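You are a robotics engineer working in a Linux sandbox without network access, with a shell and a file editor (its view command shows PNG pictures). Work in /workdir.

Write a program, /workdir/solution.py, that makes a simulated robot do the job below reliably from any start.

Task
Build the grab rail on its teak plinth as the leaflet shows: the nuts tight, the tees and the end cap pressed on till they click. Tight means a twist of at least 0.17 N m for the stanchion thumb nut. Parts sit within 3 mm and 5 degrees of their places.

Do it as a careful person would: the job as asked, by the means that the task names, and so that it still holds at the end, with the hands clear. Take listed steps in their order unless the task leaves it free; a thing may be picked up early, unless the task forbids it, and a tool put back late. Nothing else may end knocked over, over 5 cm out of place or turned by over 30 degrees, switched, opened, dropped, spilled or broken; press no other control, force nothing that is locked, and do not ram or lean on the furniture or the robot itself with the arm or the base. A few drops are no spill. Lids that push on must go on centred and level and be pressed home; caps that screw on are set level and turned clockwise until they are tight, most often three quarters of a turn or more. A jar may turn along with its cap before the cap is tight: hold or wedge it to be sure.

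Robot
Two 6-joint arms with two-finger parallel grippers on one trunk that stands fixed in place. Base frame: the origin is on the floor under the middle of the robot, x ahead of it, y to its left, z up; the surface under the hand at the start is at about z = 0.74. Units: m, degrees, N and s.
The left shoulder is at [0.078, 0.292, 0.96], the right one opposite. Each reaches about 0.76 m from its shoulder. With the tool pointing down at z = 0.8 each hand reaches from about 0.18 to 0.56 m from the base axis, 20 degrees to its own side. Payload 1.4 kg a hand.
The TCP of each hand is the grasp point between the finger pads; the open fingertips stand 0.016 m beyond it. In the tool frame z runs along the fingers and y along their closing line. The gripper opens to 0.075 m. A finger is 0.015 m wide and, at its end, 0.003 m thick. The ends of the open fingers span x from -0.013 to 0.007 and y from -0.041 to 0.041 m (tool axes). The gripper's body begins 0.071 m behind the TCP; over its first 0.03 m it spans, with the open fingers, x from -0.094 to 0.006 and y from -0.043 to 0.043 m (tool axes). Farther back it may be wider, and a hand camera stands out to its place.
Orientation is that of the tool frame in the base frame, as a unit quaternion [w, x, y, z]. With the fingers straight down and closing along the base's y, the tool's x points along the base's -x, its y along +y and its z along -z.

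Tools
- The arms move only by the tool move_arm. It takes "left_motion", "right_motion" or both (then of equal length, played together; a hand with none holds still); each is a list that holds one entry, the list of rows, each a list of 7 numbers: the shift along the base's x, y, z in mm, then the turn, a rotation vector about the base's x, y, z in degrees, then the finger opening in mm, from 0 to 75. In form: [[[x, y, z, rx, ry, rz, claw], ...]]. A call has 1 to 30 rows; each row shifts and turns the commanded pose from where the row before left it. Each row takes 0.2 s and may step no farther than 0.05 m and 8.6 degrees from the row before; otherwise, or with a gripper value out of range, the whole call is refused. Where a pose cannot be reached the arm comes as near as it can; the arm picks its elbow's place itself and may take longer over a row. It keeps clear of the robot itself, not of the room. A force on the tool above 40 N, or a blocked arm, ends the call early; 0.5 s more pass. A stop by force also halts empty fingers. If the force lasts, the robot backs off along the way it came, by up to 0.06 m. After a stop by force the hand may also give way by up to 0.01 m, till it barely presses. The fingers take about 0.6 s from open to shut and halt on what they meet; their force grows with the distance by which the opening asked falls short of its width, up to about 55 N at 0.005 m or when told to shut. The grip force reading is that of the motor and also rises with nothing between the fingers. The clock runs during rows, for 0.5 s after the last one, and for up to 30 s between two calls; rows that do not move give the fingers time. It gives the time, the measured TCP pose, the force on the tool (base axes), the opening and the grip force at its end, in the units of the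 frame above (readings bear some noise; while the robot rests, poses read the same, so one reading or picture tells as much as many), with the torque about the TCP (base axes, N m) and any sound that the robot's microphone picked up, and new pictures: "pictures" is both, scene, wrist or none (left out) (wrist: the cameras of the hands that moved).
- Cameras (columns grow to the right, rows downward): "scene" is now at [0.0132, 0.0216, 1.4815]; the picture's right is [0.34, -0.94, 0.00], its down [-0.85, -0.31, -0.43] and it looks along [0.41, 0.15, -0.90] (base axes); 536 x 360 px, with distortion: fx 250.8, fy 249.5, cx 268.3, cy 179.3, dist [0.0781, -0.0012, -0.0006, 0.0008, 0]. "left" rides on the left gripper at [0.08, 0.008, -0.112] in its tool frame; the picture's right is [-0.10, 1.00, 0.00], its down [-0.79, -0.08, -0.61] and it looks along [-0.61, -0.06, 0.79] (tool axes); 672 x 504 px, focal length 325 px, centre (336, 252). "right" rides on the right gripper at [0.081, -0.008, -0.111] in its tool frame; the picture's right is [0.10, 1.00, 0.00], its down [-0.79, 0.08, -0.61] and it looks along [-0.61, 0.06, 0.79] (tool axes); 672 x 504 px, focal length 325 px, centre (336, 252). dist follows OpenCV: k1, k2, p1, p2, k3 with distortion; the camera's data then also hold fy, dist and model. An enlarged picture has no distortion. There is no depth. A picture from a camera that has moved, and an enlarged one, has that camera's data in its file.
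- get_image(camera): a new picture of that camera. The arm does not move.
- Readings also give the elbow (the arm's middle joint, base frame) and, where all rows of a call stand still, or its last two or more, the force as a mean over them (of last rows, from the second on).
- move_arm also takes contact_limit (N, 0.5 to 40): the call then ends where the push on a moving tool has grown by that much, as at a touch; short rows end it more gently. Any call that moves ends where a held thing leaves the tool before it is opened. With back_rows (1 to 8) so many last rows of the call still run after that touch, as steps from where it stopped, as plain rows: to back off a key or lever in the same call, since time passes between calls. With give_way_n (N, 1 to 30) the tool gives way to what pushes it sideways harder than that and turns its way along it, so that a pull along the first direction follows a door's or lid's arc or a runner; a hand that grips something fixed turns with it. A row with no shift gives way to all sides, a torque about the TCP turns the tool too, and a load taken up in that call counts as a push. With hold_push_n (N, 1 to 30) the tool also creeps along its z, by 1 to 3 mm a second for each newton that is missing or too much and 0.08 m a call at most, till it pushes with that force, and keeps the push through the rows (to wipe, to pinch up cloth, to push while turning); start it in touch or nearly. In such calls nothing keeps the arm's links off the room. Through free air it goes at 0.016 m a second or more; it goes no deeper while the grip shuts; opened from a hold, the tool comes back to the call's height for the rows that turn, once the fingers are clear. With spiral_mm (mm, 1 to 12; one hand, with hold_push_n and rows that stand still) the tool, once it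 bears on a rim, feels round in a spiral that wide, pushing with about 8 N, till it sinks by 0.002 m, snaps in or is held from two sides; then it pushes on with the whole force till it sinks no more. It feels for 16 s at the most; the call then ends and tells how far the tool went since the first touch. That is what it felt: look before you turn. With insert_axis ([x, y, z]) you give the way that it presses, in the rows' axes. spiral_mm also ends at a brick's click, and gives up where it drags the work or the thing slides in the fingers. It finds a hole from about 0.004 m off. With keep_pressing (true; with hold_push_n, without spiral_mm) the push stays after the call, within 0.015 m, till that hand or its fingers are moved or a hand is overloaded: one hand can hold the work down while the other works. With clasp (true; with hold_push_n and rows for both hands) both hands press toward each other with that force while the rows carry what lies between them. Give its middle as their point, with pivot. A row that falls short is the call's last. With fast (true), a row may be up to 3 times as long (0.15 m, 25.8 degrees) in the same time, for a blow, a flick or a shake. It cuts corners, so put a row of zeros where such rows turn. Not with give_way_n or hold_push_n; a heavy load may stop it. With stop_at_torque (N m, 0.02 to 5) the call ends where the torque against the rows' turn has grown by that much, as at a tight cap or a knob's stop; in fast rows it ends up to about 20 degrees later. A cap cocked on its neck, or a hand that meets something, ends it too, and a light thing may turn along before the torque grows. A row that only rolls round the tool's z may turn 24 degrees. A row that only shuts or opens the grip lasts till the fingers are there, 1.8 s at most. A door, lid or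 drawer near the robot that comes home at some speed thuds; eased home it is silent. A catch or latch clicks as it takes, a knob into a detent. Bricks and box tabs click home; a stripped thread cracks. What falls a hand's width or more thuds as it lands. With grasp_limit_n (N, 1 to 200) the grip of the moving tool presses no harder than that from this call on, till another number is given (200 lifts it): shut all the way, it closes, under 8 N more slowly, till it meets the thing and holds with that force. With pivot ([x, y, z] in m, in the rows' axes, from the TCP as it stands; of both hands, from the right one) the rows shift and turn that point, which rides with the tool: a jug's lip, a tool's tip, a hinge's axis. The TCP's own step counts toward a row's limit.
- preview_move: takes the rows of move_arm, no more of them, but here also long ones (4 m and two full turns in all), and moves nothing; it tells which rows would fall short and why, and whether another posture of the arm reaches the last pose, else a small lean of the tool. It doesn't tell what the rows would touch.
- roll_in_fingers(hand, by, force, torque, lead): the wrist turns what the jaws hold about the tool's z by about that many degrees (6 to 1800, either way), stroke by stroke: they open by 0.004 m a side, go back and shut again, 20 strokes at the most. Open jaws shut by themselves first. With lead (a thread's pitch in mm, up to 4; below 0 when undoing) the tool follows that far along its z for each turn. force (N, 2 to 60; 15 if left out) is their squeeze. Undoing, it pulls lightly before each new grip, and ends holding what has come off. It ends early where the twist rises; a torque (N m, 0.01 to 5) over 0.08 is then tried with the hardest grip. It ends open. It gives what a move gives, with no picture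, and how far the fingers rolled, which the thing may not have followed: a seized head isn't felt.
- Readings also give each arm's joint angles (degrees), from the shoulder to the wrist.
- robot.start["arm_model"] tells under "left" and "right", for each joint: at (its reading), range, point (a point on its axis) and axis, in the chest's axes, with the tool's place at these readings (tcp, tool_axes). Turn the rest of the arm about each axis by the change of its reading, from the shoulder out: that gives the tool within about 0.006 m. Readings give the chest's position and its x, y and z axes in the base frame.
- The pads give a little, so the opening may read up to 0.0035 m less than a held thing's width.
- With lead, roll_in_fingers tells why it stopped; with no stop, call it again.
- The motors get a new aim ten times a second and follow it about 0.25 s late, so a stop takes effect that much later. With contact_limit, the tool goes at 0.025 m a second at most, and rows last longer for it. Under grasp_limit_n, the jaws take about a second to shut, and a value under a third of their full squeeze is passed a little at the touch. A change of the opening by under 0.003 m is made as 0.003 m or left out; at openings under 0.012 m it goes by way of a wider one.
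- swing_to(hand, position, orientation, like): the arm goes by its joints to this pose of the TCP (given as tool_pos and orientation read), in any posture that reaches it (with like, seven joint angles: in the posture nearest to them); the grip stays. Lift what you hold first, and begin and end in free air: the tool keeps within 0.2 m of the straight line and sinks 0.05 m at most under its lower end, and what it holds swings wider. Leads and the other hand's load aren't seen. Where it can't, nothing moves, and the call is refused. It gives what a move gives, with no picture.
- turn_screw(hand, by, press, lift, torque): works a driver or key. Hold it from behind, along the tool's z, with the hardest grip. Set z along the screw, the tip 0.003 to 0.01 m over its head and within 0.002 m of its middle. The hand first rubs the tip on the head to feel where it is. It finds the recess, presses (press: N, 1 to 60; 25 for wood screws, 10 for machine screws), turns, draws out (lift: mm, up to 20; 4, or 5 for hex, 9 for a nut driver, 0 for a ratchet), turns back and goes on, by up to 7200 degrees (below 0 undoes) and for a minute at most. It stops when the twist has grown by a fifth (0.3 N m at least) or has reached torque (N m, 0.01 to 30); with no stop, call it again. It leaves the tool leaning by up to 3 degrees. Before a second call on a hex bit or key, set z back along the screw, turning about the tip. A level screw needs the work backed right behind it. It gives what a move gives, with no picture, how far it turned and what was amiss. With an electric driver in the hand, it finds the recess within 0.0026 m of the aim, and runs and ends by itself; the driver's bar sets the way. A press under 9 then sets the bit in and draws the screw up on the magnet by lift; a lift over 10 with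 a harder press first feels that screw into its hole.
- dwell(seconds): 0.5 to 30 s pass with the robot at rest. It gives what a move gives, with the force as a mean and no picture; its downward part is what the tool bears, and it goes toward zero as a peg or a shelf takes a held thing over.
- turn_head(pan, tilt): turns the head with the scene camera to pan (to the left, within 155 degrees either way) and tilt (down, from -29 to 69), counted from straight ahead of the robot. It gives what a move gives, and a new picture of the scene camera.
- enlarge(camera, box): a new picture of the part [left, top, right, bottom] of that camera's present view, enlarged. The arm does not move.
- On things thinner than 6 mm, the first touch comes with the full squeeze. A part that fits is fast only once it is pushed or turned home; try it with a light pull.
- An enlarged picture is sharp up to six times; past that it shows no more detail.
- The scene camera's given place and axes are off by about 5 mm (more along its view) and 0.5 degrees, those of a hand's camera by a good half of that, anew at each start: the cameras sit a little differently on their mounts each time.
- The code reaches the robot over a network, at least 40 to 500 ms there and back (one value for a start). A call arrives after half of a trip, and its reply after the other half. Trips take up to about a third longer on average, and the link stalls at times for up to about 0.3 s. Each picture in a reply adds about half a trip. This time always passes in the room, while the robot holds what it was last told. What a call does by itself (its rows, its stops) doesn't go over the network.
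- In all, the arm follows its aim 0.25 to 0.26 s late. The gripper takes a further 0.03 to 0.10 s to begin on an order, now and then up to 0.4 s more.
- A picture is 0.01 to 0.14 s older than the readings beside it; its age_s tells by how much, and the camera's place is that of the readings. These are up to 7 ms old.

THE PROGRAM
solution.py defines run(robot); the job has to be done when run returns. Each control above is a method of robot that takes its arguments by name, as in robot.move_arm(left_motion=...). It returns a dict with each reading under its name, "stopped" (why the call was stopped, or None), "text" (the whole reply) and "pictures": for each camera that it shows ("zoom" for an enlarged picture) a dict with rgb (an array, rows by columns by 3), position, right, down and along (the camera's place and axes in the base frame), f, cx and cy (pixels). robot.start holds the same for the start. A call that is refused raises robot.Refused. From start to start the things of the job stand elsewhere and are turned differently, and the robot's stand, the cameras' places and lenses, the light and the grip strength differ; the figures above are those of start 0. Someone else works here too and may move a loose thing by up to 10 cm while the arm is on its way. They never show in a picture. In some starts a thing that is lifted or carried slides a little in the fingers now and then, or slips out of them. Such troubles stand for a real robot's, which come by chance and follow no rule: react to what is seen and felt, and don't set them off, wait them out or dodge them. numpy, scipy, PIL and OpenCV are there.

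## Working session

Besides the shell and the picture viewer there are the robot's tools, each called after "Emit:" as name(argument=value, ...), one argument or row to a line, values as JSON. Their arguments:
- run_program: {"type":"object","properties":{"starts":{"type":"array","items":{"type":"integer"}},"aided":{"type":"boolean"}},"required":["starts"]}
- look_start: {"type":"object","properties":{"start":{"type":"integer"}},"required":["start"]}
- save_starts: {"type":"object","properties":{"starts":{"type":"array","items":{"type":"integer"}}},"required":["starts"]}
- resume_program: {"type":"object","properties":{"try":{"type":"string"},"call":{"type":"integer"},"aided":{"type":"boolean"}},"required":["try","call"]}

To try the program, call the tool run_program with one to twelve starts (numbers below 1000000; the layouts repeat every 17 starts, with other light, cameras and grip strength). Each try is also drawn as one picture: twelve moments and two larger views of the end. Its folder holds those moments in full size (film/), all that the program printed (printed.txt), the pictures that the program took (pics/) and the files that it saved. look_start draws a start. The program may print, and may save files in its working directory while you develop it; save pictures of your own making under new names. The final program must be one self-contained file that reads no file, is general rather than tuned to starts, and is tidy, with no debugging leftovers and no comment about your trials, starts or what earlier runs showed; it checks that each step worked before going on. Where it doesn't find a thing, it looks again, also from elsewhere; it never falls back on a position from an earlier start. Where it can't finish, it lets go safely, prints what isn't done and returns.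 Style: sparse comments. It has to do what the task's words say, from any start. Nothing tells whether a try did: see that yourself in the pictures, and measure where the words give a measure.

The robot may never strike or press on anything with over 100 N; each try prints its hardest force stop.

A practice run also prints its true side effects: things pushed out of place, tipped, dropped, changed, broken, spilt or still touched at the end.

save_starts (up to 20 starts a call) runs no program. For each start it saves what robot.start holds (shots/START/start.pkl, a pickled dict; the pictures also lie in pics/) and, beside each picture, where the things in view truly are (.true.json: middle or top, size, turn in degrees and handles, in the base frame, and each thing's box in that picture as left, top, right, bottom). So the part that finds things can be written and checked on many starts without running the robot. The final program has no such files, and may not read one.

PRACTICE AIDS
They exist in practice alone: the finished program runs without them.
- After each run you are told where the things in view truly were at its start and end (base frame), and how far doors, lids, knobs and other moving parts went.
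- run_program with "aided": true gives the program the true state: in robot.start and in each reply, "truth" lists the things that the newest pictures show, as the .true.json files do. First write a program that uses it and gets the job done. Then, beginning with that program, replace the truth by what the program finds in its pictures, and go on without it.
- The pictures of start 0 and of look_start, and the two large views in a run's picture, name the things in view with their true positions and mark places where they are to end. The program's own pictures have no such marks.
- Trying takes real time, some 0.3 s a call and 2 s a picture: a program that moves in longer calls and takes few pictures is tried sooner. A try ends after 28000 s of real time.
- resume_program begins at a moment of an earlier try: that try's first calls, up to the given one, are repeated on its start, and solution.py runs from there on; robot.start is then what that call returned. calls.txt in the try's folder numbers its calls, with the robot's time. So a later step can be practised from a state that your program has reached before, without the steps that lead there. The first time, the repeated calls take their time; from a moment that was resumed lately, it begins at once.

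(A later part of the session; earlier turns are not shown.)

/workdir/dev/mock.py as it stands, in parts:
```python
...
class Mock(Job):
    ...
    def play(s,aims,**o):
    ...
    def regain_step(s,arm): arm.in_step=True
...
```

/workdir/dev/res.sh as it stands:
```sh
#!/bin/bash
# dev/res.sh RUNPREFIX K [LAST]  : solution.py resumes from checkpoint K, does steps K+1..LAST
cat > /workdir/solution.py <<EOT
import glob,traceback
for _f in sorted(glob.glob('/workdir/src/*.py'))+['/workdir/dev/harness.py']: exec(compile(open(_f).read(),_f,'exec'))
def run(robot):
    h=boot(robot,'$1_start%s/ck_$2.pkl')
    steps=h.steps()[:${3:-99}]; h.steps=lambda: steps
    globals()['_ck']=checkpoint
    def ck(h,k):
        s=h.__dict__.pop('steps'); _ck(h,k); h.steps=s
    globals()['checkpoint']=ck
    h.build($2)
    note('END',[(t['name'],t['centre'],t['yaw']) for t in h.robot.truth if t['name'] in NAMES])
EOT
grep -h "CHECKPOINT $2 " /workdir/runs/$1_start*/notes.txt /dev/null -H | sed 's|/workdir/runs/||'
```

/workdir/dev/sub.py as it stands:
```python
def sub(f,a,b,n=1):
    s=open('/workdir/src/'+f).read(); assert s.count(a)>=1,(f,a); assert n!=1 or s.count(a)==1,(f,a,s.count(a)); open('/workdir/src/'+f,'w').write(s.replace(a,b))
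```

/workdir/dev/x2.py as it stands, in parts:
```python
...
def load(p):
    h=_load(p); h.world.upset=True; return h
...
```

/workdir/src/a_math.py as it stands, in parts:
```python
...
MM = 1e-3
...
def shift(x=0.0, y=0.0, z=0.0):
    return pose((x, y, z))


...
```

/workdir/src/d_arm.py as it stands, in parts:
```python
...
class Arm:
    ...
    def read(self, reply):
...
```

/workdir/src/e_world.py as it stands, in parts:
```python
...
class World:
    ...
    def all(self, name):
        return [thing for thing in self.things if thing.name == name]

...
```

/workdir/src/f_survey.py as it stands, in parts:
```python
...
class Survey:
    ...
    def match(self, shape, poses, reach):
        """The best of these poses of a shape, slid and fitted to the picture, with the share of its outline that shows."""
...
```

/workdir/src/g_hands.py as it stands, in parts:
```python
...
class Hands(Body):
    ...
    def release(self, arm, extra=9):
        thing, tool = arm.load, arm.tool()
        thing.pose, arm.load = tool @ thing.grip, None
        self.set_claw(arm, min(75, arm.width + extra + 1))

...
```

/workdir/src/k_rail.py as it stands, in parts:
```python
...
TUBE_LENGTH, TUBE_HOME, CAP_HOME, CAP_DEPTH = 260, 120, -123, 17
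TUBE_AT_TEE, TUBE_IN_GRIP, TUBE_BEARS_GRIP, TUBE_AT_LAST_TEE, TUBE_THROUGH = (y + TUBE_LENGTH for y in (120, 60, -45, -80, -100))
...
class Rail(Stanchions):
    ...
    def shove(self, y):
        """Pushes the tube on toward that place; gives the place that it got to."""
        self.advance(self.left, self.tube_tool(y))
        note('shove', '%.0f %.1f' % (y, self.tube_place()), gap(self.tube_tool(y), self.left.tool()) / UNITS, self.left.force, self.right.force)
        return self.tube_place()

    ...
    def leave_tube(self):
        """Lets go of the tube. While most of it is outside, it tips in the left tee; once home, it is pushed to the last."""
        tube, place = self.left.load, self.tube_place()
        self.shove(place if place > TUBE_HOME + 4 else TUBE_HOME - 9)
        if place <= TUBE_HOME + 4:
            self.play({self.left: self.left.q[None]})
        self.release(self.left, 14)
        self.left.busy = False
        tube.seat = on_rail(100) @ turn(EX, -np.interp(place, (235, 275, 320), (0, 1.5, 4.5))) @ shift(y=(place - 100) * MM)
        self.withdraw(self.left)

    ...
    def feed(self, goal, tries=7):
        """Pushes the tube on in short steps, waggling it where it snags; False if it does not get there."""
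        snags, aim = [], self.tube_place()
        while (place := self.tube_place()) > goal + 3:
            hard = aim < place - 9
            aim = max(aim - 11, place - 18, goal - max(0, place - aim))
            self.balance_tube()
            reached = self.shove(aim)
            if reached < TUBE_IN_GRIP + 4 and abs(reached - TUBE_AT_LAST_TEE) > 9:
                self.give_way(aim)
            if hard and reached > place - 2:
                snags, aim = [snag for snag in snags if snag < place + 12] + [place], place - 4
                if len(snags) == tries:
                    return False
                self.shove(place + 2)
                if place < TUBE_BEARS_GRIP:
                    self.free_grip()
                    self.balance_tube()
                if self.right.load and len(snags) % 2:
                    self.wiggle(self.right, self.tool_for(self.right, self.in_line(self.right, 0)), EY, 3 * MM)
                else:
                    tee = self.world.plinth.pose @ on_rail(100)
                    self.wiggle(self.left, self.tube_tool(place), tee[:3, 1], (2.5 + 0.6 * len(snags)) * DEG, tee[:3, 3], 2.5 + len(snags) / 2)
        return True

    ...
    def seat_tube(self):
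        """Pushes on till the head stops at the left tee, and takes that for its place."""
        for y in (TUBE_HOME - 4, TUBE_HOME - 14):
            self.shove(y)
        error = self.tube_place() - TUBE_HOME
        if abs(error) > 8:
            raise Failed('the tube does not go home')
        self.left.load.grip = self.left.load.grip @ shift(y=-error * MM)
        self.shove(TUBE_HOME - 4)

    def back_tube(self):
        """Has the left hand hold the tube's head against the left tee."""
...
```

```bash
cd /workdir && grep -n "REPLY\|travel left\|CHECKPOINT\|TROUBLE" runs/077_start316/all.txt | awk -F'[][ ]' '$2>=440' | cut -c1-190 | head -60; sed -n 1,60p dev/harness.py | grep -n "class Spy" -A32
```

```text
784:[440 937s]    travel left tee [ 0.1 -0.  -0.2  0.1 -0.8  0.1] [  8.8  46.   97.8  44.1 126.4 -69.5]
786:[445 950s]    travel left None [-0.1  0.3 -0.1  0.4  0.  -0. ] [-17.8  26.5  96.3  52.1  90.5  79.9]
810:[453 966s]    travel left tee [-0.1  0.2  0.3 -0.2 -0.4 -0.3] [11.  22.2 96.7 55.5 90.2  9.2]
835:[471 987s] REPLY move_arm heard: snap @ 
837:[474 992s] CHECKPOINT 11 474
838:[475 996s]    travel left None [ 0.7 -0.3 -0.6  0.9  0.3 -0.2] [  0. -55. 138.   8.  90.   0.]
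951:[515 1072s] REPLY move_arm heard: snap @ 
953:[518 1076s] CHECKPOINT 12 518
955:[520 1093s]    travel left None [ 0.2  0.5 -0.4 -0.2 -0.   0.1] [ 8.2 48.7 64.2 50.6 81.4 97.3]
960:[522 1104s]    travel left None [ 0.   1.  -0.2 -0.  -0.  -0.1] [ 7.7 48.1 67.2 46.9 76.9 99.7]
974:[531 1121s]    travel left grip [ 0.2 -0.4 -0.3  0.8  0.3 -0.1] [ 41.8  65.   53.3  41.3  79.1 109.7]
976:[536 1134s]    travel left None [-0.2 -0.   0.4  0.1  0.4  0.1] [ 23.   59.8  41.3  73.5  90.  -67.3]
987:[538 1137s]    travel left None [ 0.1  0.2 -0.8  0.4  0.1  0.1] [ 27.3  50.   61.5  56.8  99.3 -60.3]
998:[540 1141s]    travel left None [-0.2 -0.5  2.  -0.3  0.   0. ] [ 23.2  58.5  43.9  72.3  90.  -64.7]
1035:[551 1163s]    travel left tube [-0.4 -1.1 -0.1 -0.2  0.1 -0.3] [ -14.2   27.5   98.3   59.4   92.4 -105.3]
1389:[714 1394s]    travel left None [-0.2 -0.4 -0.9  1.6 -0.  -0.3] [ -22.7    4.7  121.5   36.1   81.7 -112.8]
1425:[755 1475s]    travel left None [-1.4  0.6 -0.5  0.3 -1.3 -1.5] [ -6.2  13.1 106.2  55.5  90.4  82.4]
1439:[768 1496s] CHECKPOINT 13 768
1480:[799 1552s] REPLY move_arm heard: snap @ 
1482:[802 1557s] CHECKPOINT 14 802
1506:[837 1626s]    travel left None [-2.4  0.6 -1.5  1.9 -2.3  0.2] [  0. -55. 138.   8.  90.   0.]
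1513:[839 1627s] TROUBLE finish Failed the grip has slid off the middle @ finish 
1526:[849 1644s]    travel left None [-1.2 -0.3  0.6 -0.1 -0.9 -1.4] [ -1.1  12.6 108.3  54.   90.3  87.5]
1542:[868 1674s]    travel left None [-2.5  0.5 -1.3  1.9 -2.2  0.2] [  0. -55. 138.   8.  90.   0.]
1549:[870 1675s] TROUBLE finish Failed the grip has slid off the middle @ finish 
1562:[880 1692s]    travel left None [-1.2  0.3 -0.2  0.1 -0.9 -1.4] [ -1.6  12.6 107.3  55.   89.9  86.9]
1578:[899 1721s]    travel left None [-1.2  1.1 -1.7  1.8 -0.9  0.3] [  0. -55. 138.   8.  90.   0.]
1585:[901 1722s] TROUBLE finish Failed the grip has slid off the middle @ finish 
1598:[911 1739s]    travel left None [-1.2 -0.1 -0.1  0.3 -0.8 -1.2] [ -0.7  13.1 107.9  54.   90.4  87.8]
1614:[930 1769s]    travel left None [-2.8  0.4 -1.   1.6 -2.8 -0. ] [  0. -55. 138.   8.  90.   0.]
1621:[932 1770s] TROUBLE finish Failed the grip has slid off the middle @ finish 
1634:[942 1787s]    travel left None [-1.1 -0.1  0.2  0.3 -0.8 -1.2] [ -2.3  12.7 107.3  54.9  89.2  86.4]
1650:[961 1817s]    travel left None [-3.3  0.6 -1.5  1.9 -3.   0.1] [  0. -55. 138.   8.  90.   0.]
1651:[963 1819s]    travel left None [ 0.5 -0.1 -0.5  0.5  1.   0. ] [  0. -55. 138.   8.  90.   0.]
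1658:[965 1820s] TROUBLE finish Failed the grip has slid off the middle @ finish 
1671:[975 1836s]    travel left None [-0.2 -0.1  0.   0.1 -0.1  0.1] [ -1.7  13.1 107.9  54.   89.3  87. ]
1687:[994 1866s]    travel left None [-0.2 -0.1 -0.1  0.2 -0.4 -0.2] [  0. -55. 138.   8.  90.   0.]
1694:[996 1867s] CHECKPOINT 15 996
12:class Spy:
13-    def __init__(s,r): s.r=r; s.start=r.start; s.Refused=r.Refused; s.n=0; s.t=0; s.truth=[]; s.texts=[]
14-    def __getattr__(s,k):
15-        f=getattr(s.r,k)
16-        def g(**a):
17-            r=f(**a); s.n+=1; s.t=r.get('time',s.t); s.truth=r.get('truth',s.truth); s.last=r
18-            extra=[l for l in r['text'].split('\n') if l and not l.startswith(('time','left_','right_','left joints allow','right joints allow','chest','head','picture','stops so far','hardest press'))]
19-            if extra and k not in('get_image','enlarge'): note('REPLY',k,' | '.join(extra)[:300],'@',[f.name for f in traceback.extract_stack()[-6:-2]] if 'reach' in r['text'] else '')
20-            if k in('move_arm','swing_to'):
21-                for n in('left','right'):
22-                    if n+'_motion' in a or a.get('hand')==n: print(s.n,n[0],r[n+'_joint angles'],r[n+'_tool_pos'],r[n+'_ft_force'],r[n+'_width'],'ROWS',len(a.get(n+'_motion',[[]])[0]),a.get(n+'_motion') if r.get('stopped') or 'reach' in r['text'] else '',file=MOVES,flush=True)
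23-            return r
24-        return g
25-MOVES=open('moves.txt','w')
26-SPY=None; LOG=open('notes.txt','w')
27-ALL=open('all.txt','w')
28-def note(*a):
29-    for f in (ALL,) if a[0].startswith('   ') else (ALL,LOG): print(f'[{SPY.n} {SPY.t:.0f}s]',*a,file=f,flush=True)
30-_Fit=Fit; os.makedirs('fits',exist_ok=True); _last=[None,None,0]
31-class Fit(_Fit):
32-    def __init__(s,view,frame,parts,spread,reaches,blockers=()):
33-        super().__init__(view,frame,parts,spread,reaches,blockers)
34-        if _last[0] is not view: _last[0]=view; _last[1]=view.rgb.astype(np.uint8).copy(); _last[2]=SPY.n
35-        uv=view.project(apply(s.seen,s.points)); e=s.errors(s.x)
36-        for p,ee,ww in zip(uv,e,s.weight):
37-            cv2.circle(_last[1],tuple((p*16).astype(int)),16,(0,255,0) if ww>.3 and abs(ee)<2*s.scale else (255,0,255),-1,cv2.LINE_AA,4)
38-        Image.fromarray(_last[1]).save(f'fits/{_last[2]:04d}.jpg',quality=88)
39-        name=[k.name for k in KINDS.values() if k.shape is parts[0][0]]
40-        note('   fit',*name,'share %.2f n %.0f'%(s.share,s.count),s.x[:3]/MM,s.x[3:]/DEG)
41-def truth_survey(h):
42-    r=h.robot.turn_head(pan=5,tilt=58); T={}
43-    for t in h.robot.start.get('truth',[])+r['truth']: T[t['name'],tuple(np.round(t['centre'],2))]=t
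44-    h.world.things=[Thing(NAMES[t['name']],truth_pose(t)) for t in T.values() if t['name'] in NAMES]
```

```bash
cd /workdir && for r in runs/076_start3* runs/076_start2* runs/077_*; do echo -n "$r: "; grep "travel left None.*-55. 138" $r/all.txt | tail -1 | cut -c1-75; done; echo; for r in runs/077_*; do echo -n "$r: "; grep "travel right None.*-55. 138" $r/all.txt | tail -1 | cut -c1-75; done
```

```text
runs/076_start310: [874 1800s]    travel left None [ 0.  -0.5 -0.1  0.8  0.7 -0.1] [  0. -55. 
runs/076_start311: [771 1569s]    travel left None [ 0.2 -0.1 -0.5  0.7 -0.3 -0.1] [  0. -55. 
runs/076_start312: [860 1781s]    travel left None [-0.4 -0.5 -0.1  0.5  0.1 -0.1] [  0. -55. 
runs/076_start313: [716 1408s]    travel left None [ 0.4 -0.3 -0.1  0.4  0.3 -0. ] [  0. -55. 
runs/076_start314: [664 1296s]    travel left None [ 0.3 -0.4  0.   0.2  0.9 -0. ] [  0. -55. 
runs/076_start315: [930 2013s]    travel left None [-0.5 -0.2 -0.4  0.6 -0.7 -0.1] [  0. -55. 
runs/076_start316: [832 1621s]    travel left None [-0.3 -0.2 -0.3  0.3 -0.3  0.1] [  0. -55. 
runs/076_start206: [813 1484s]    travel left None [-0.1 -0.4 -0.1  0.3 -0.1 -0. ] [  0. -55. 
runs/076_start209: [966 1951s]    travel left None [ 1.  -0.5  0.   0.5  0.5 -0. ] [  0. -55. 
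runs/076_start213: [874 1732s]    travel left None [-0.5 -0.7 -0.1  0.9 -0.8  0.3] [  0. -55. 
runs/076_start214: [855 1794s]    travel left None [-0.2 -0.2 -0.3  0.5 -0.3  0.2] [  0. -55. 
runs/077_start214: [782 1618s]    travel left None [-0.3 -0.3 -0.4  0.8 -0.4 -0.2] [  0. -55. 
runs/077_start310: [880 1622s]    travel left None [-0.2 -0.3 -0.3  0.8 -0.3 -0.1] [  0. -55. 
runs/077_start312: [844 1732s]    travel left None [-0.3 -0.5  0.3 -0.  -0.5  0.2] [  0. -55. 
runs/077_start315: [865 1835s]    travel left None [ 0.1 -0.1 -0.3  0.6 -0.2  0. ] [  0. -55. 
runs/077_start316: [994 1866s]    travel left None [-0.2 -0.1 -0.1  0.2 -0.4 -0.2] [  0. -55. 
runs/077_start323: [721 1703s]    travel left None [ 0.2 -0.2 -0.3  0.3 -0.4  0.2] [  0. -55. 
runs/077_start324: [726 1620s]    travel left None [ 0.3 -0.3 -0.2  0.5 -0.1  0.1] [  0. -55. 
runs/077_start325: [843 1680s]    travel left None [-0.2 -0.3 -0.2  0.3 -0.2 -0.1] [  0. -55. 
runs/077_start329: [902 1733s]    travel left None [-0.2 -0.1  0.   0.3 -0.6  0.1] [  0. -55. 
runs/077_start331: [674 1278s]    travel left None [ 0.2 -0.7  0.1  0.4  0.1  0.1] [  0. -55. 
runs/077_start339: [838 1650s]    travel left None [-0.1 -0.7  0.2  0.2  0.1 -0.1] [  0. -55. 

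runs/077_start214: [775 1606s]    travel right None [ 0.6 -0.5 -0.   0.2  0.4 -0. ] [  0. -55.
runs/077_start310: [873 1610s]    travel right None [-0.2 -0.4 -0.1  0.4  0.2 -0.1] [  0. -55.
runs/077_start312: [837 1719s]    travel right None [ 0.6 -0.5 -0.1  0.5  0.7 -0.2] [  0. -55.
runs/077_start315: [858 1820s]    travel right None [-0.3 -0.3  0.   0.   0.1  0.1] [  0. -55.
runs/077_start316: [830 1614s]    travel right None [-0.2 -0.3  0.1 -0.1  0.1 -0.1] [  0. -55.
runs/077_start323: [714 1688s]    travel right None [-0.2 -0.  -0.6  0.5  0.3  0.1] [  0. -55.
runs/077_start324: [719 1605s]    travel right None [-0.  -0.2 -0.4  0.7  0.1  0. ] [  0. -55.
runs/077_start325: [836 1667s]    travel right None [-0.7 -0.6  0.   0.2 -0.9 -0.1] [  0. -55.
runs/077_start329: [895 1720s]    travel right None [-0.5 -0.5  0.2 -0.3 -0.5 -0.1] [  0. -55.
runs/077_start331: [667 1266s]    travel right None [-0.3 -0.2 -0.3  0.4  0.1 -0.2] [  0. -55.
runs/077_start339: [831 1638s]    travel right None [-0.  -0.1 -0.5  0.6  0.5  0. ] [  0. -55.
```

```bash
cd /workdir && awk '$1>=712 && $1<=756' runs/077_start316/moves.txt | cut -c1-140; awk -F'[][ ]' '$2>=714 && $2<=756' runs/077_start316/all.txt | grep -v "   fit" | cut -c1-150; python3 -c "
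import pickle;st=pickle.load(open('shots/0/start.pkl','rb'));print(st['arm_model']['left']['range']);print(st['text'][:1800])"
```

```text
712 l [5.2, 25.5, 0.0, 100.1, 60.4, 91.4, -85.6] [0.4028, 0.3172, 0.8671] [-1.8, -0.4, -1.7] 0.0363 ROWS 1 
713 l [5.5, 24.6, 0.0, 92.4, 69.5, 91.3, -85.4] [0.4081, 0.3142, 0.9048] [-1.0, 0.1, -2.8] 0.0363 ROWS 4 
714 l [-22.8, 4.3, 0.0, 120.6, 37.7, 81.7, -113.0] [0.3899, 0.4562, 0.9043] [3.5, 0.9, 1.0] 0.0445 ROWS 5 
717 l [-23.0, 8.8, 0.0, 123.5, 30.0, 81.2, -113.0] [0.3974, 0.4591, 0.8728] [0.4, 0.3, 1.0] 0.0445 ROWS 10 
718 l [-22.9, 9.2, 0.0, 123.5, 29.9, 81.6, -113.2] [0.3973, 0.4592, 0.8709] [-1.3, 0.5, 1.7] 0.0445 ROWS 8 
719 l [-22.0, 12.9, 0.0, 125.2, 24.1, 81.9, -112.1] [0.4039, 0.4569, 0.8474] [-2.1, -0.1, 0.6] 0.0445 ROWS 7 
720 l [-22.0, 13.0, 0.0, 125.2, 24.1, 81.9, -112.1] [0.4041, 0.457, 0.8469] [-0.6, 1.2, 1.7] 0.0281 ROWS 1 
721 l [-20.2, 10.3, 0.0, 124.7, 26.1, 85.8, -111.0] [0.4035, 0.4573, 0.8645] [3.1, 0.8, -4.3] 0.0281 ROWS 6 
722 l [-20.2, 10.2, 0.0, 124.2, 27.0, 85.8, -111.0] [0.4028, 0.4569, 0.8661] [-0.7, -0.8, -5.7] 0.0281 ROWS 2 
723 l [-18.1, 9.6, 0.0, 124.9, 27.0, 85.9, -109.2] [0.4038, 0.4438, 0.8657] [2.4, 1.3, -3.5] 0.0281 ROWS 4 
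724 l [-16.2, 8.9, 0.0, 125.7, 27.1, 86.9, -107.3] [0.4026, 0.4341, 0.8659] [3.7, 1.0, -2.0] 0.0281 ROWS 4 
725 l [-13.9, 8.2, 0.0, 126.7, 26.6, 87.5, -105.1] [0.4026, 0.4212, 0.8655] [3.4, 2.1, -1.3] 0.0281 ROWS 5 
726 l [-12.0, 7.6, 0.0, 127.4, 26.1, 88.1, -103.3] [0.4023, 0.4111, 0.8654] [3.5, 1.8, -1.6] 0.0281 ROWS 4 
727 l [-9.7, 7.2, 0.0, 128.1, 26.0, 88.6, -100.9] [0.4021, 0.3983, 0.8644] [3.5, 1.3, -1.6] 0.0281 ROWS 5 
728 l [-7.4, 7.0, 0.0, 128.4, 26.0, 89.1, -98.6] [0.402, 0.3856, 0.8633] [3.6, 2.3, -0.7] 0.0281 ROWS 5 
729 l [-5.3, 6.8, 0.0, 128.6, 26.1, 89.7, -96.7] [0.4019, 0.3752, 0.8634] [2.9, 0.5, -1.4] 0.0281 ROWS 4 
730 l [-3.1, 6.5, 0.0, 129.0, 25.9, 90.3, -94.4] [0.4016, 0.3635, 0.8631] [3.3, 1.1, -2.0] 0.0281 ROWS 5 
731 l [-0.5, 6.4, 0.0, 129.2, 25.7, 90.8, -92.1] [0.4017, 0.3496, 0.8627] [3.4, 0.7, -1.6] 0.0281 ROWS 5 
732 l [1.4, 6.4, 0.0, 129.2, 25.8, 91.2, -90.1] [0.4013, 0.3388, 0.8626] [2.8, 1.3, -1.7] 0.0281 ROWS 4 
733 l [3.5, 6.4, 0.0, 129.2, 25.9, 91.7, -87.9] [0.4005, 0.3283, 0.8622] [0.7, 1.7, -0.8] 0.0281 ROWS 5 
734 l [5.7, 6.4, 0.0, 129.1, 26.0, 92.8, -85.7] [0.3996, 0.3183, 0.8627] [0.5, 5.0, -2.9] 0.0281 ROWS 5 
735 l [7.1, 7.1, 0.0, 128.7, 26.3, 95.1, -84.2] [0.399, 0.3164, 0.8622] [-1.6, 6.1, -0.1] 0.0281 ROWS 6 
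736 l [7.3, 7.2, 0.0, 128.6, 26.5, 95.5, -84.0] [0.3989, 0.3164, 0.8624] [-1.6, 4.3, -0.8] 0.0281 ROWS 6 
737 l [4.3, 7.1, 0.0, 128.6, 26.4, 92.8, -87.2] [0.401, 0.3268, 0.8614] [0.2, -2.1, 0.1] 0.0281 ROWS 2 
738 r [58.7, 52.7, 0.0, 60.0, 49.7, 110.5, -34.5] [0.3953, 0.0946, 0.8592] [-0.5, -2.1, -0.9] 0.0406 ROWS 1 
739 r [60.4, 48.7, 0.0, 60.1, 55.0, 111.2, -32.7] [0.3763, 0.0909, 0.89] [4.7, 7.6, -0.5] 0.0406 ROWS 4 
740 r [0.2, -55.2, 0.0, 138.3, 7.6, 90.3, 0.1] [0.3389, -0.2998, 1.1532] [0.2, 1.6, 2.0] 0.0406 ROWS 19 
741 l [5.1, 7.1, 0.0, 127.8, 27.4, 92.0, -86.7] [0.4014, 0.3189, 0.8629] [0.9, 1.1, 0.0] 0.0281 ROWS 28 
742 l [6.8, 7.5, 0.0, 127.8, 27.4, 93.7, -84.9] [0.4003, 0.3141, 0.862] [-2.3, 5.6, 3.0] 0.0281 ROWS 5 
743 l [7.9, 8.0, 0.0, 127.5, 27.7, 95.6, -83.8] [0.3999, 0.3132, 0.8624] [-2.5, 6.1, 0.8] 0.0281 ROWS 6 
744 l [5.4, 7.6, 0.0, 127.4, 27.8, 92.6, -86.5] [0.4015, 0.3195, 0.8626] [2.2, -3.0, 0.8] 0.0281 ROWS 2 
745 l [5.9, 7.2, 0.0, 127.2, 28.4, 90.6, -86.0] [0.4008, 0.3105, 0.8631] [-2.7, 3.4, -1.3] 0.0281 ROWS 28 
746 l [7.9, 7.9, 0.0, 127.2, 28.0, 94.0, -84.1] [0.4003, 0.3087, 0.8619] [-5.1, 3.4, 3.3] 0.0281 ROWS 4 
747 l [9.3, 8.4, 0.0, 126.7, 28.5, 94.7, -82.8] [0.4003, 0.3023, 0.8619] [-4.2, 3.3, 1.3] 0.0281 ROWS 6 
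748 l [10.3, 8.5, 0.0, 126.5, 28.7, 94.8, -82.0] [0.4002, 0.2966, 0.8624] [-2.4, 2.6, -1.6] 0.0281 ROWS 6 
749 l [10.3, 8.6, 0.0, 126.3, 28.8, 94.8, -81.9] [0.4003, 0.2963, 0.8621] [-4.2, 3.0, 2.0] 0.0281 ROWS 4 
750 l [11.5, 9.0, 0.0, 125.8, 29.2, 95.0, -80.8] [0.4003, 0.2894, 0.8621] [-3.9, 3.6, 0.7] 0.0281 ROWS 6 
751 l [12.6, 9.3, 0.0, 125.3, 29.7, 95.2, -79.8] [0.4003, 0.2835, 0.8623] [-1.5, 3.2, 0.8] 0.0281 ROWS 6 
752 l [11.3, 9.4, 0.0, 125.0, 30.1, 93.9, -81.0] [0.4012, 0.2879, 0.8622] [-4.8, -2.1, 1.0] 0.0281 ROWS 2 
753 l [10.9, 9.4, 0.0, 125.0, 29.3, 93.7, -81.9] [0.405, 0.2891, 0.8627] [-4.0, 0.0, -0.6] 0.0433 ROWS 1 
754 l [11.0, 3.8, 0.0, 121.8, 38.5, 94.6, -81.8] [0.3953, 0.2929, 0.9006] [-1.2, 0.0, -2.7] 0.0433 ROWS 4 
755 l [-7.7, 13.7, 0.0, 105.7, 55.9, 89.0, 80.9] [0.4012, 0.2996, 0.9092] [-3.4, -0.5, -0.8] 0.0433 ROWS 27 
[714 1394s]    travel left None [-0.2 -0.4 -0.9  1.6 -0.  -0.3] [ -22.7    4.7  121.5   36.1   81.7 -112.8]
[717 1398s]    run 1 [-0.6 -0.4  0.3] [10. 12. -2. 15. 22.  1.]
[718 1400s]    run 2 [-0.7 -0.2 -1.6] [ -3. -26.  -2.   5. -13.  20.]
[721 1405s] shove 304 304.7 [-0.4  1.  -1.7  0.5  0.   0.1] [ 3.1  0.8 -4.3] [ 0.   0.1 -0.2]
[722 1406s] shove 305 304.4 [-1.  -0.3  0.1  0.3  0.   0.1] [-0.7 -0.8 -5.7] [ 0.8  0.8 -1.3]
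[723 1408s] shove 293 292.4 [-0.1 -1.  -0.2 -0.  -0.  -0.2] [ 2.4  1.3 -3.5] [ 0.3 -0.2 -0.6]
[724 1409s] shove 282 283.5 [-1.4  1.   0.1  0.3  0.  -0. ] [ 3.7  1.  -2. ] [0.1 0.6 0.2]
[725 1411s] shove 271 271.7 [-0.4  0.2 -0.1  0.4  0.   0.1] [ 3.4  2.1 -1.3] [-0.1 -0.6  0.1]
[726 1412s] shove 260 262.5 [-0.1  2.   0.   0.3  0.   0. ] [ 3.5  1.8 -1.6] [ 0.7  0.2 -0.8]
[727 1414s] shove 249 250.6 [-0.4  1.1 -0.4  0.3  0.   0.3] [ 3.5  1.3 -1.6] [ 0.2  0.1 -0.8]
[728 1416s] shove 238 239.0 [-0.1  0.5 -0.7  0.2  0.   0.2] [ 3.6  2.3 -0.7] [ 0.2  0.9 -0.2]
[729 1417s] shove 227 229.5 [0.  2.  0.2 0.3 0.  0.1] [ 2.9  0.5 -1.4] [ 0.3  0.7 -1.4]
[730 1419s] shove 216 218.8 [-0.3  2.3  0.2  0.4  0.   0.3] [ 3.3  1.1 -2. ] [-0.6  0.3 -1.1]
[731 1421s] shove 205 206.1 [0.3 0.6 0.2 0.4 0.  0.1] [ 3.4  0.7 -1.6] [ 0.4  0.  -0.3]
[732 1422s] shove 194 196.4 [-0.1  1.9  0.1  0.1  0.   0.1] [ 2.8  1.3 -1.7] [ 0.2  0.8 -0.8]
[733 1424s] shove 183 186.7 [-0.7  3.2  0.2  0.3  0.   0.4] [ 0.7  1.7 -0.8] [0.7 0.5 0.1]
[734 1426s] shove 172 177.8 [-1.3  5.3  0.9  0.9  0.   0.6] [ 0.5  5.  -2.9] [ 0.6 -0.6 -0.9]
[735 1427s] shove 161 176.6 [-1.8 14.9  0.7  2.8  0.   1.1] [-1.6  6.1 -0.1] [ 0.3 -0.4 -1.2]
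[736 1429s] shove 159 175.9 [-2.  17.1  0.9  3.2  0.   1.1] [-1.6  4.3 -0.8] [ 0.8 -0.3 -0.4]
[737 1430s] shove 179 184.8 [-0.3  6.1 -0.3  1.3  0.   0.5] [ 0.2 -2.1  0.1] [-0.3 -0.7  0.9]
[740 1438s]    travel right None [ 0.2 -0.2  0.3 -0.4  0.2  0.1] [  0. -55. 138.   8.  90.   0.]
[742 1446s] shove 162 173.4 [-0.6 11.7  0.7  1.7  0.   0.3] [-2.3  5.6  3. ] [1.  0.6 1.7]
[743 1447s] shove 155 173.0 [-0.9 17.4  1.3  3.4  0.1  0.7] [-2.5  6.1  0.8] [0.6 0.8 1.7]
[744 1448s] shove 175 178.0 [ 0.6  2.6  1.1  1.   0.  -0. ] [ 2.2 -3.   0.8] [0.7 1.  2.5]
[746 1456s] shove 159 168.5 [-0.4  9.1  0.8  1.9  0.   0.1] [-5.1  3.4  3.3] [0.6 1.  0.6]
[747 1458s] shove 151 163.5 [-1.1 12.6  1.1  2.3  0.   0.7] [-4.2  3.3  1.3] [0.3 1.2 2.2]
[748 1460s] shove 147 158.3 [-2.  10.9  1.6  2.4  0.   0.9] [-2.4  2.6 -1.6] [0.1 0.6 1.6]
[749 1461s] shove 147 158.0 [-2.1 10.6  0.9  2.2  0.   1.1] [-4.2  3.   2. ] [0.2 1.3 1. ]
[750 1463s] shove 140 151.7 [-1.9 11.6  1.   2.1  0.   1. ] [-3.9  3.6  0.7] [0.4 1.7 1.2]
[751 1465s] shove 135 146.3 [-2.2 11.1  1.3  2.3  0.   1. ] [-1.5  3.2  0.8] [-0.1  1.   2.3]
[752 1466s] shove 146 149.2 [-1.6  2.8  0.6  1.2  0.   0.9] [-4.8 -2.1  1. ] [1.6 1.9 0.3]
[754 1469s] retake [-0. 11.  8.] [ 0.  0. -1.] [-0. -1. -0.] 120.0
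[755 1475s]    travel left None [-1.4  0.6 -0.5  0.3 -1.3 -1.5] [ -6.2  13.1 106.2  55.5  90.4  82.4]
[[-148.0, 173.0], [-88.0, 118.0], [0.0, 0.0], [2.0, 175.0], [-88.0, 88.0], [2.0, 178.0], [-118.0, 118.0]]
time: 0.0
left_tool_pos: [0.2795, 0.1817, 1.0034]
left_orientation: [0.001, 0.003, 1.0, -0.002]
left_ft_force: [-0.8, 0.3, -0.7]
left_ft_torque: [-0.06, 0.0, 0.02]
left_width: 0.075
left_gripper_force: 0.0
left_joint angles: [24.2, 3.7, 0.0, 95.5, 80.7, 89.8, 23.9]
left_elbow: [0.094, 0.285, 1.223]
right_tool_pos: [0.2727, -0.0248, 0.9633]
right_orientation: [0.004, -0.003, 1.0, 0.001]
right_ft_force: [-0.2, 0.3, -0.2]
right_ft_torque: [-0.03, -0.03, 0.02]
right_width: 0.075
right_gripper_force: 0.1
right_joint angles: [47.2, 22.9, 0.0, 80.7, 76.0, 90.3, 46.8]
right_elbow: [0.143, -0.21, 1.2031]
chest position: [0.0, 0.0001, 0.9601]
chest axes: [[1.0, 0.0004, 0.0], [-0.0004, 1.0, 0.0], [0.0, 0.0, 1.0]]
head pan, tilt: [20.0, 64.4]
```

```bash
cd /workdir && awk '$1>=799 && $1<=807' runs/076_start316/moves.txt | cut -c1-140; awk -F'[][ ]' '$2>=700 && $2<=807' runs/076_start316/all.txt | grep "shove\|travel left\|grip ends\|RESULT" | cut -c1-130 | tail -32; echo; for s in 214 310 312 315 323 324 325 329 331 339; do n=$(grep RESULT runs/077_start$s/all.txt | tail -1 | sed 's/\[\([0-9]*\).*/\1/'); awk -v n=$n '$1>=n-6 && $1<=n-3 && $2=="l"' runs/077_start$s/moves.txt | sed -E 's/^([0-9]+) l \[[^]]*\] \[([0-9.]+), ([0-9.-]+), ([0-9.]+)\].*/\2 \3 \4 |/' | tr '\n' ' '; echo $s; done
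```

```text
800 l [-2.4, 15.9, 0.0, 114.8, 43.6, 88.5, 85.4] [0.3992, 0.2663, 0.8614] [3.7, 1.4, -1.1] 0.0281 ROWS 4 
801 l [-2.5, 15.6, 0.0, 115.3, 43.7, 87.1, 85.4] [0.3957, 0.2624, 0.8616] [-0.4, -0.3, -0.6] 0.0382 ROWS 1 
802 l [-4.6, 12.2, 0.0, 110.1, 53.1, 86.6, 83.6] [0.3923, 0.2727, 0.9005] [-0.2, -0.4, -2.5] 0.0382 ROWS 4 
803 l [-3.6, -54.6, 0.0, 136.7, 9.6, 86.7, -0.2] [0.3379, 0.3084, 1.1552] [0.2, 0.4, 2.4] 0.0382 ROWS 19 
804 l [-3.6, -54.5, 0.0, 136.6, 9.6, 86.8, -0.1] [0.3382, 0.3085, 1.1551] [-0.4, 0.0, 0.0] 0.0382 ROWS 0 
805 l [0.8, -55.4, 0.0, 137.5, 8.8, 91.2, 0.2] [0.3367, 0.2998, 1.1555] [1.4, 1.6, 2.0] 0.0382 ROWS 2 
[711 1394s] shove 158 174.0 [-1.3 15.3 -0.2  2.7  0.1  0.6] [-3.8  6.5  0.3] [ 0.3 -0.4 -0.6]
[712 1396s] shove 156 173.6 [-1.6 17.2  0.3  3.2  0.1  0.7] [-1.1  6.2 -0.2] [ 0.6  1.2 -0.4]
[713 1397s] shove 176 182.2 [-0.4  6.  -0.   0.9  0.   0.2] [ 2.5 -2.9 -2.2] [-0.3  1.5 -0.7]
[718 1412s] shove 159 174.5 [-1.3 15.2  0.6  2.9  0.1  0.5] [-1.7  3.8  2.2] [0.  2.2 1.5]
[719 1414s] shove 156 173.8 [-1.2 17.   0.6  3.5  0.1  0.7] [-2.6  4.5  1.6] [1.7 2.  1.4]
[720 1415s] shove 176 179.2 [ 0.2  2.7 -0.1  0.3  0.  -0.3] [ 0.9 -2.7  3.4] [1.  2.  1.5]
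[722 1423s] shove 159 173.8 [-1.  14.   0.3  2.7  0.1  0.4] [-2.6  4.1  1.6] [0.7 0.9 1.8]
[723 1425s] shove 156 172.9 [-1.1 16.8  0.8  3.2  0.1  0.5] [-0.4  5.1  0.9] [1.5 1.3 1.7]
[724 1426s] shove 176 179.5 [ 0.4  3.6 -0.4  1.   0.  -0.3] [ 1.1 -3.3  1.3] [0.6 1.6 1.2]
[726 1434s] shove 159 173.4 [-0.6 14.3 -0.1  2.9  0.1  0.2] [-3.7  4.6  1.2] [0.1 0.9 1.9]
[727 1436s] shove 155 172.6 [-0.9 16.9  0.3  3.1  0.1  0.4] [0.6 4.8 0.2] [0.5 1.  2.1]
[728 1437s] shove 175 178.6 [ 0.7  3.1 -0.5  0.5  0.  -0.4] [ 1.9 -2.2  0.9] [0.7 1.6 1.8]
[730 1444s] shove 160 163.0 [-0.5  2.9  0.5 -0.   0.  -0.6] [-1.   1.7  1. ] [0.2 1.3 1.4]
[731 1446s] shove 152 161.4 [-0.7  9.3  0.4  1.2  0.   0.4] [-2.2  1.6 -1.1] [0.5 0.5 0.4]
[732 1448s] shove 143 152.8 [-1.3  9.3  0.2  1.3  0.   0.6] [-2.1  1.9 -0.1] [0.8 1.2 0.9]
[733 1449s] shove 135 145.8 [-1.7 10.9  0.4  1.6  0.   0.8] [-3.2  3.4  1.9] [0.6 1.4 1.2]
[734 1451s] shove 131 142.1 [-1.7 11.6  0.5  2.   0.   0.9] [-3.4  3.1  0.3] [0.3 0.4 0.8]
[735 1452s] shove 142 145.0 [-1.5  3.   0.3  0.5 -0.   0.7] [-1.1 -3.7  3. ] [-0.2  0.8  0.4]
[738 1461s]    travel left None [-1.6  0.5 -0.2  0.3 -1.1 -2. ] [ -5.7  12.7 106.7  55.3  90.2  82.9]
[745 1472s] shove 131 140.8 [-1.2 10.1 -1.2 -0.  -0.  -0. ] [ 4.4  2.2 -1.1] [0.6 0.6 0.9]
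[746 1474s] shove 123 134.9 [-0.9 12.1 -1.1  1.1 -0.   0.4] [ 4.   1.8 -1.4] [0.1 0.2 0.7]
[747 1476s] shove 117 130.4 [-0.  13.6 -1.1  1.2 -0.   0.7] [ 2.8  1.7 -2.6] [0.6 0.7 0.6]
[748 1477s] shove 116 128.7 [ 0.2 12.8 -1.6  1.2 -0.   0.8] [ 4.6  1.2 -2.1] [0.5 0.4 0.5]
[749 1480s] shove 106 118.8 [-0.7 12.8 -1.4  1.1 -0.   0.6] [ 4.3  3.9 -2.2] [0.7 1.  0.4]
[750 1481s] shove 116 120.4 [ 0.8  4.5 -1.4  1.1 -0.   0.4] [-1.4  0.4 -1.8] [0.6 1.3 1.3]
[786 1542s] grip ends [-80.   71.8] 0.37 0.01
[799 1567s] grip ends [-75.2  76.5] 0.37 0.01
[800 1570s] shove 111 119.6 [ 3.3  8.8 -1.5  0.4 -0.   0.4] [ 3.7  1.4 -1.1] [1.1 1.4 2.6]
[803 1577s]    travel left None [-3.5  0.4 -1.3  1.6 -3.3 -0.2] [  0. -55. 138.   8.  90.   0.]
[805 1579s]    travel left None [ 0.7 -0.4 -0.5  0.8  1.2  0.2] [  0. -55. 138.   8.  90.   0.]
[807 1580s] grip ends [-74.5  77.5] 0.37 0.01
[807 1580s] RESULT 1.5 [  -0.2 -120.1  111.5]

0.4282 0.2576 0.8648 | 0.4289 0.2591 0.8644 | 0.4289 0.2587 0.8644 | 0.426 0.2563 0.9015 | 214
0.2977 0.242 0.8575 | 0.2975 0.2435 0.8573 | 0.2977 0.2436 0.8574 | 0.2949 0.2423 0.8976 | 310
0.2993 0.1905 0.8627 | 0.2996 0.192 0.8627 | 0.2996 0.1917 0.8629 | 0.2963 0.1902 0.9023 | 312
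0.2963 0.2089 0.8591 | 0.2964 0.2102 0.8589 | 0.2962 0.21 0.8591 | 0.301 0.2375 0.8867 | 315
0.3507 0.2669 0.8568 | 0.3512 0.2679 0.8566 | 0.3511 0.2677 0.8565 | 0.3503 0.2651 0.8955 | 323
0.3507 0.1471 0.8597 | 0.351 0.1483 0.8596 | 0.351 0.1483 0.8596 | 0.3483 0.1461 0.8984 | 324
0.2922 0.2423 0.8576 | 0.2924 0.2434 0.8576 | 0.2924 0.2432 0.8577 | 0.3007 0.2404 0.896 | 325
0.2976 0.1887 0.8587 | 0.2975 0.1897 0.8588 | 0.2975 0.1897 0.8588 | 0.2954 0.1876 0.898 | 329
0.3169 0.2156 0.8541 | 0.3172 0.2167 0.8542 | 0.3171 0.2165 0.8542 | 0.3146 0.2417 0.8838 | 331
0.3162 0.1073 0.8522 | 0.3164 0.1081 0.8524 | 0.3164 0.1081 0.8524 | 0.3161 0.1357 0.8803 | 339
```

```bash
cd /workdir && python3 - <<'EOF'
import re,glob,numpy as np
for f in sorted(glob.glob('runs/07[4-7]_start*/all.txt')):
    out=[]; last=None; 
    for l in open(f):
        m=re.match(r'\[(\d+) \d+s\] shove (\d+) ([\d.]+)',l)
        if m:
            aim,got=int(m[2]),float(m[3])
            if last and last[1]-last[0]>9 and aim>last[0]+8 and aim>125: out.append('snag@%.0f lag%.0f back%+.1f'%(last[1],last[1]-last[0],got-aim))
            last=aim,got
        m=re.match(r'\[(\d+) \d+s\] +travel (\w+) \w+ \[([^]]*)\]',l)
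        if m:
            e=np.array(m[3].split(),float)
            if abs(e[0])>1.0: out.append('%s:%s J1%+.1f'%(m[1],m[2][0],e[0]))
    print(f[5:17],' '.join(out)[:330])
EOF
```

```text
074_start208 
076_start206 22:l J1+1.9 95:l J1+1.1
076_start209 383:l J1+1.1 573:l J1+1.2 snag@335 lag17 back+1.2 snag@311 lag17 back+0.8
076_start213 snag@328 lag18 back-0.3
076_start214 34:r J1+1.3 snag@334 lag18 back+0.3 snag@310 lag13 back+1.1 snag@171 lag18 back+5.1
076_start310 18:l J1+2.5 21:l J1+2.2
076_start311 snag@334 lag18 back+0.0 snag@177 lag17 back+0.7
076_start312 
076_start313 23:l J1+1.8 snag@332 lag18 back+1.9 snag@173 lag16 back+3.7
076_start314 snag@176 lag18 back+1.6
076_start315 68:l J1-1.2 117:r J1-1.1 snag@332 lag18 back+0.5 878:r J1-1.4
076_start316 34:r J1+1.1 snag@330 lag18 back+0.1 snag@329 lag18 back+0.4 snag@329 lag17 back+1.3 snag@329 lag17 back+0.9 snag@329 lag17 back+0.1 snag@329 lag17 back+0.3 snag@329 lag18 back+0.6 snag@174 lag18 back+6.2 snag@174 lag18 back+3.2 snag@173 lag17 back+3.5 snag@173 lag18 back+3.6 snag@142 lag11 back+3.0 738:l J1-1.6 803:l J1-3.5
077_start214 34:r J1+1.1 snag@172 lag16 back+1.5
077_start310 18:l J1+2.1 21:l J1+2.1
077_start312 784:r J1+1.2
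077_start315 100:l J1+1.1 622:r J1+1.1
077_start316 snag@330 lag18 back-0.2 snag@330 lag18 back-0.9 snag@329 lag18 back-0.7 snag@330 lag18 back+0.3 snag@330 lag18 back-0.1 snag@329 lag17 back-0.3 snag@330 lag18 back+1.3 snag@176 lag17 back+5.8 snag@173 lag18 back+3.0 snag@146 lag11 back+3.2 755:l J1-1.4 806:r J1-1.3 837:l J1-2.4 849:l J1-1.2 868:l J1-2.5 880:l J1-1.2 899:l J1-1.2
077_start323 101:l J1-1.7
077_start324 
077_start325 
077_start329 snag@174 lag18 back+2.3
077_start331 
077_start339 
```

```bash
cd /workdir && grep -il "refus" runs/0[5-7]*/calls.txt | wc -l; grep -ih "refus" runs/0[5-7]*/calls.txt | head -5; python3 - <<'EOF'
exec(open('/workdir/dev/sub.py').read())
sub('k_rail.py','''        if place <= TUBE_HOME + 4:
            self.play({self.left: self.left.q[None]})
        self.release(self.left, 14)
''','''        self.release(self.left, 14)
        self.regain_step(self.left)
''')
sub('k_rail.py','''                self.shove(place + 2)
                if place < TUBE_BEARS_GRIP:
''','''                if place < TUBE_BEARS_GRIP:
                    # A hard push may leave the commanded pose elsewhere than the rows have led it.
                    self.regain_step(self.left)
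                self.shove(place + 2)
                if place < TUBE_BEARS_GRIP:
''')
sub('k_rail.py','''shift(y=-error * MM)
        self.shove(TUBE_HOME - 4)
''','''shift(y=-error * MM)
        self.regain_step(self.left)
        self.shove(TUBE_HOME - 4)
''')
EOF
for s in 316 214 329; do grep -h "CHECKPOINT 12 " runs/077_start$s/notes.txt; done; dev/res.sh 077 12 | head -12
```

```text
0
[518 1076s] CHECKPOINT 12 518
[506 1086s] CHECKPOINT 12 506
[700 1363s] CHECKPOINT 12 700
077_start214/notes.txt:[506 1086s] CHECKPOINT 12 506
077_start310/notes.txt:[737 1380s] CHECKPOINT 12 737
077_start312/notes.txt:[699 1446s] CHECKPOINT 12 699
077_start315/notes.txt:[700 1490s] CHECKPOINT 12 700
077_start316/notes.txt:[518 1076s] CHECKPOINT 12 518
077_start323/notes.txt:[570 1382s] CHECKPOINT 12 570
077_start324/notes.txt:[554 1280s] CHECKPOINT 12 554
077_start325/notes.txt:[695 1407s] CHECKPOINT 12 695
077_start329/notes.txt:[700 1363s] CHECKPOINT 12 700
077_start331/notes.txt:[521 1026s] CHECKPOINT 12 521
077_start339/notes.txt:[669 1338s] CHECKPOINT 12 669
```

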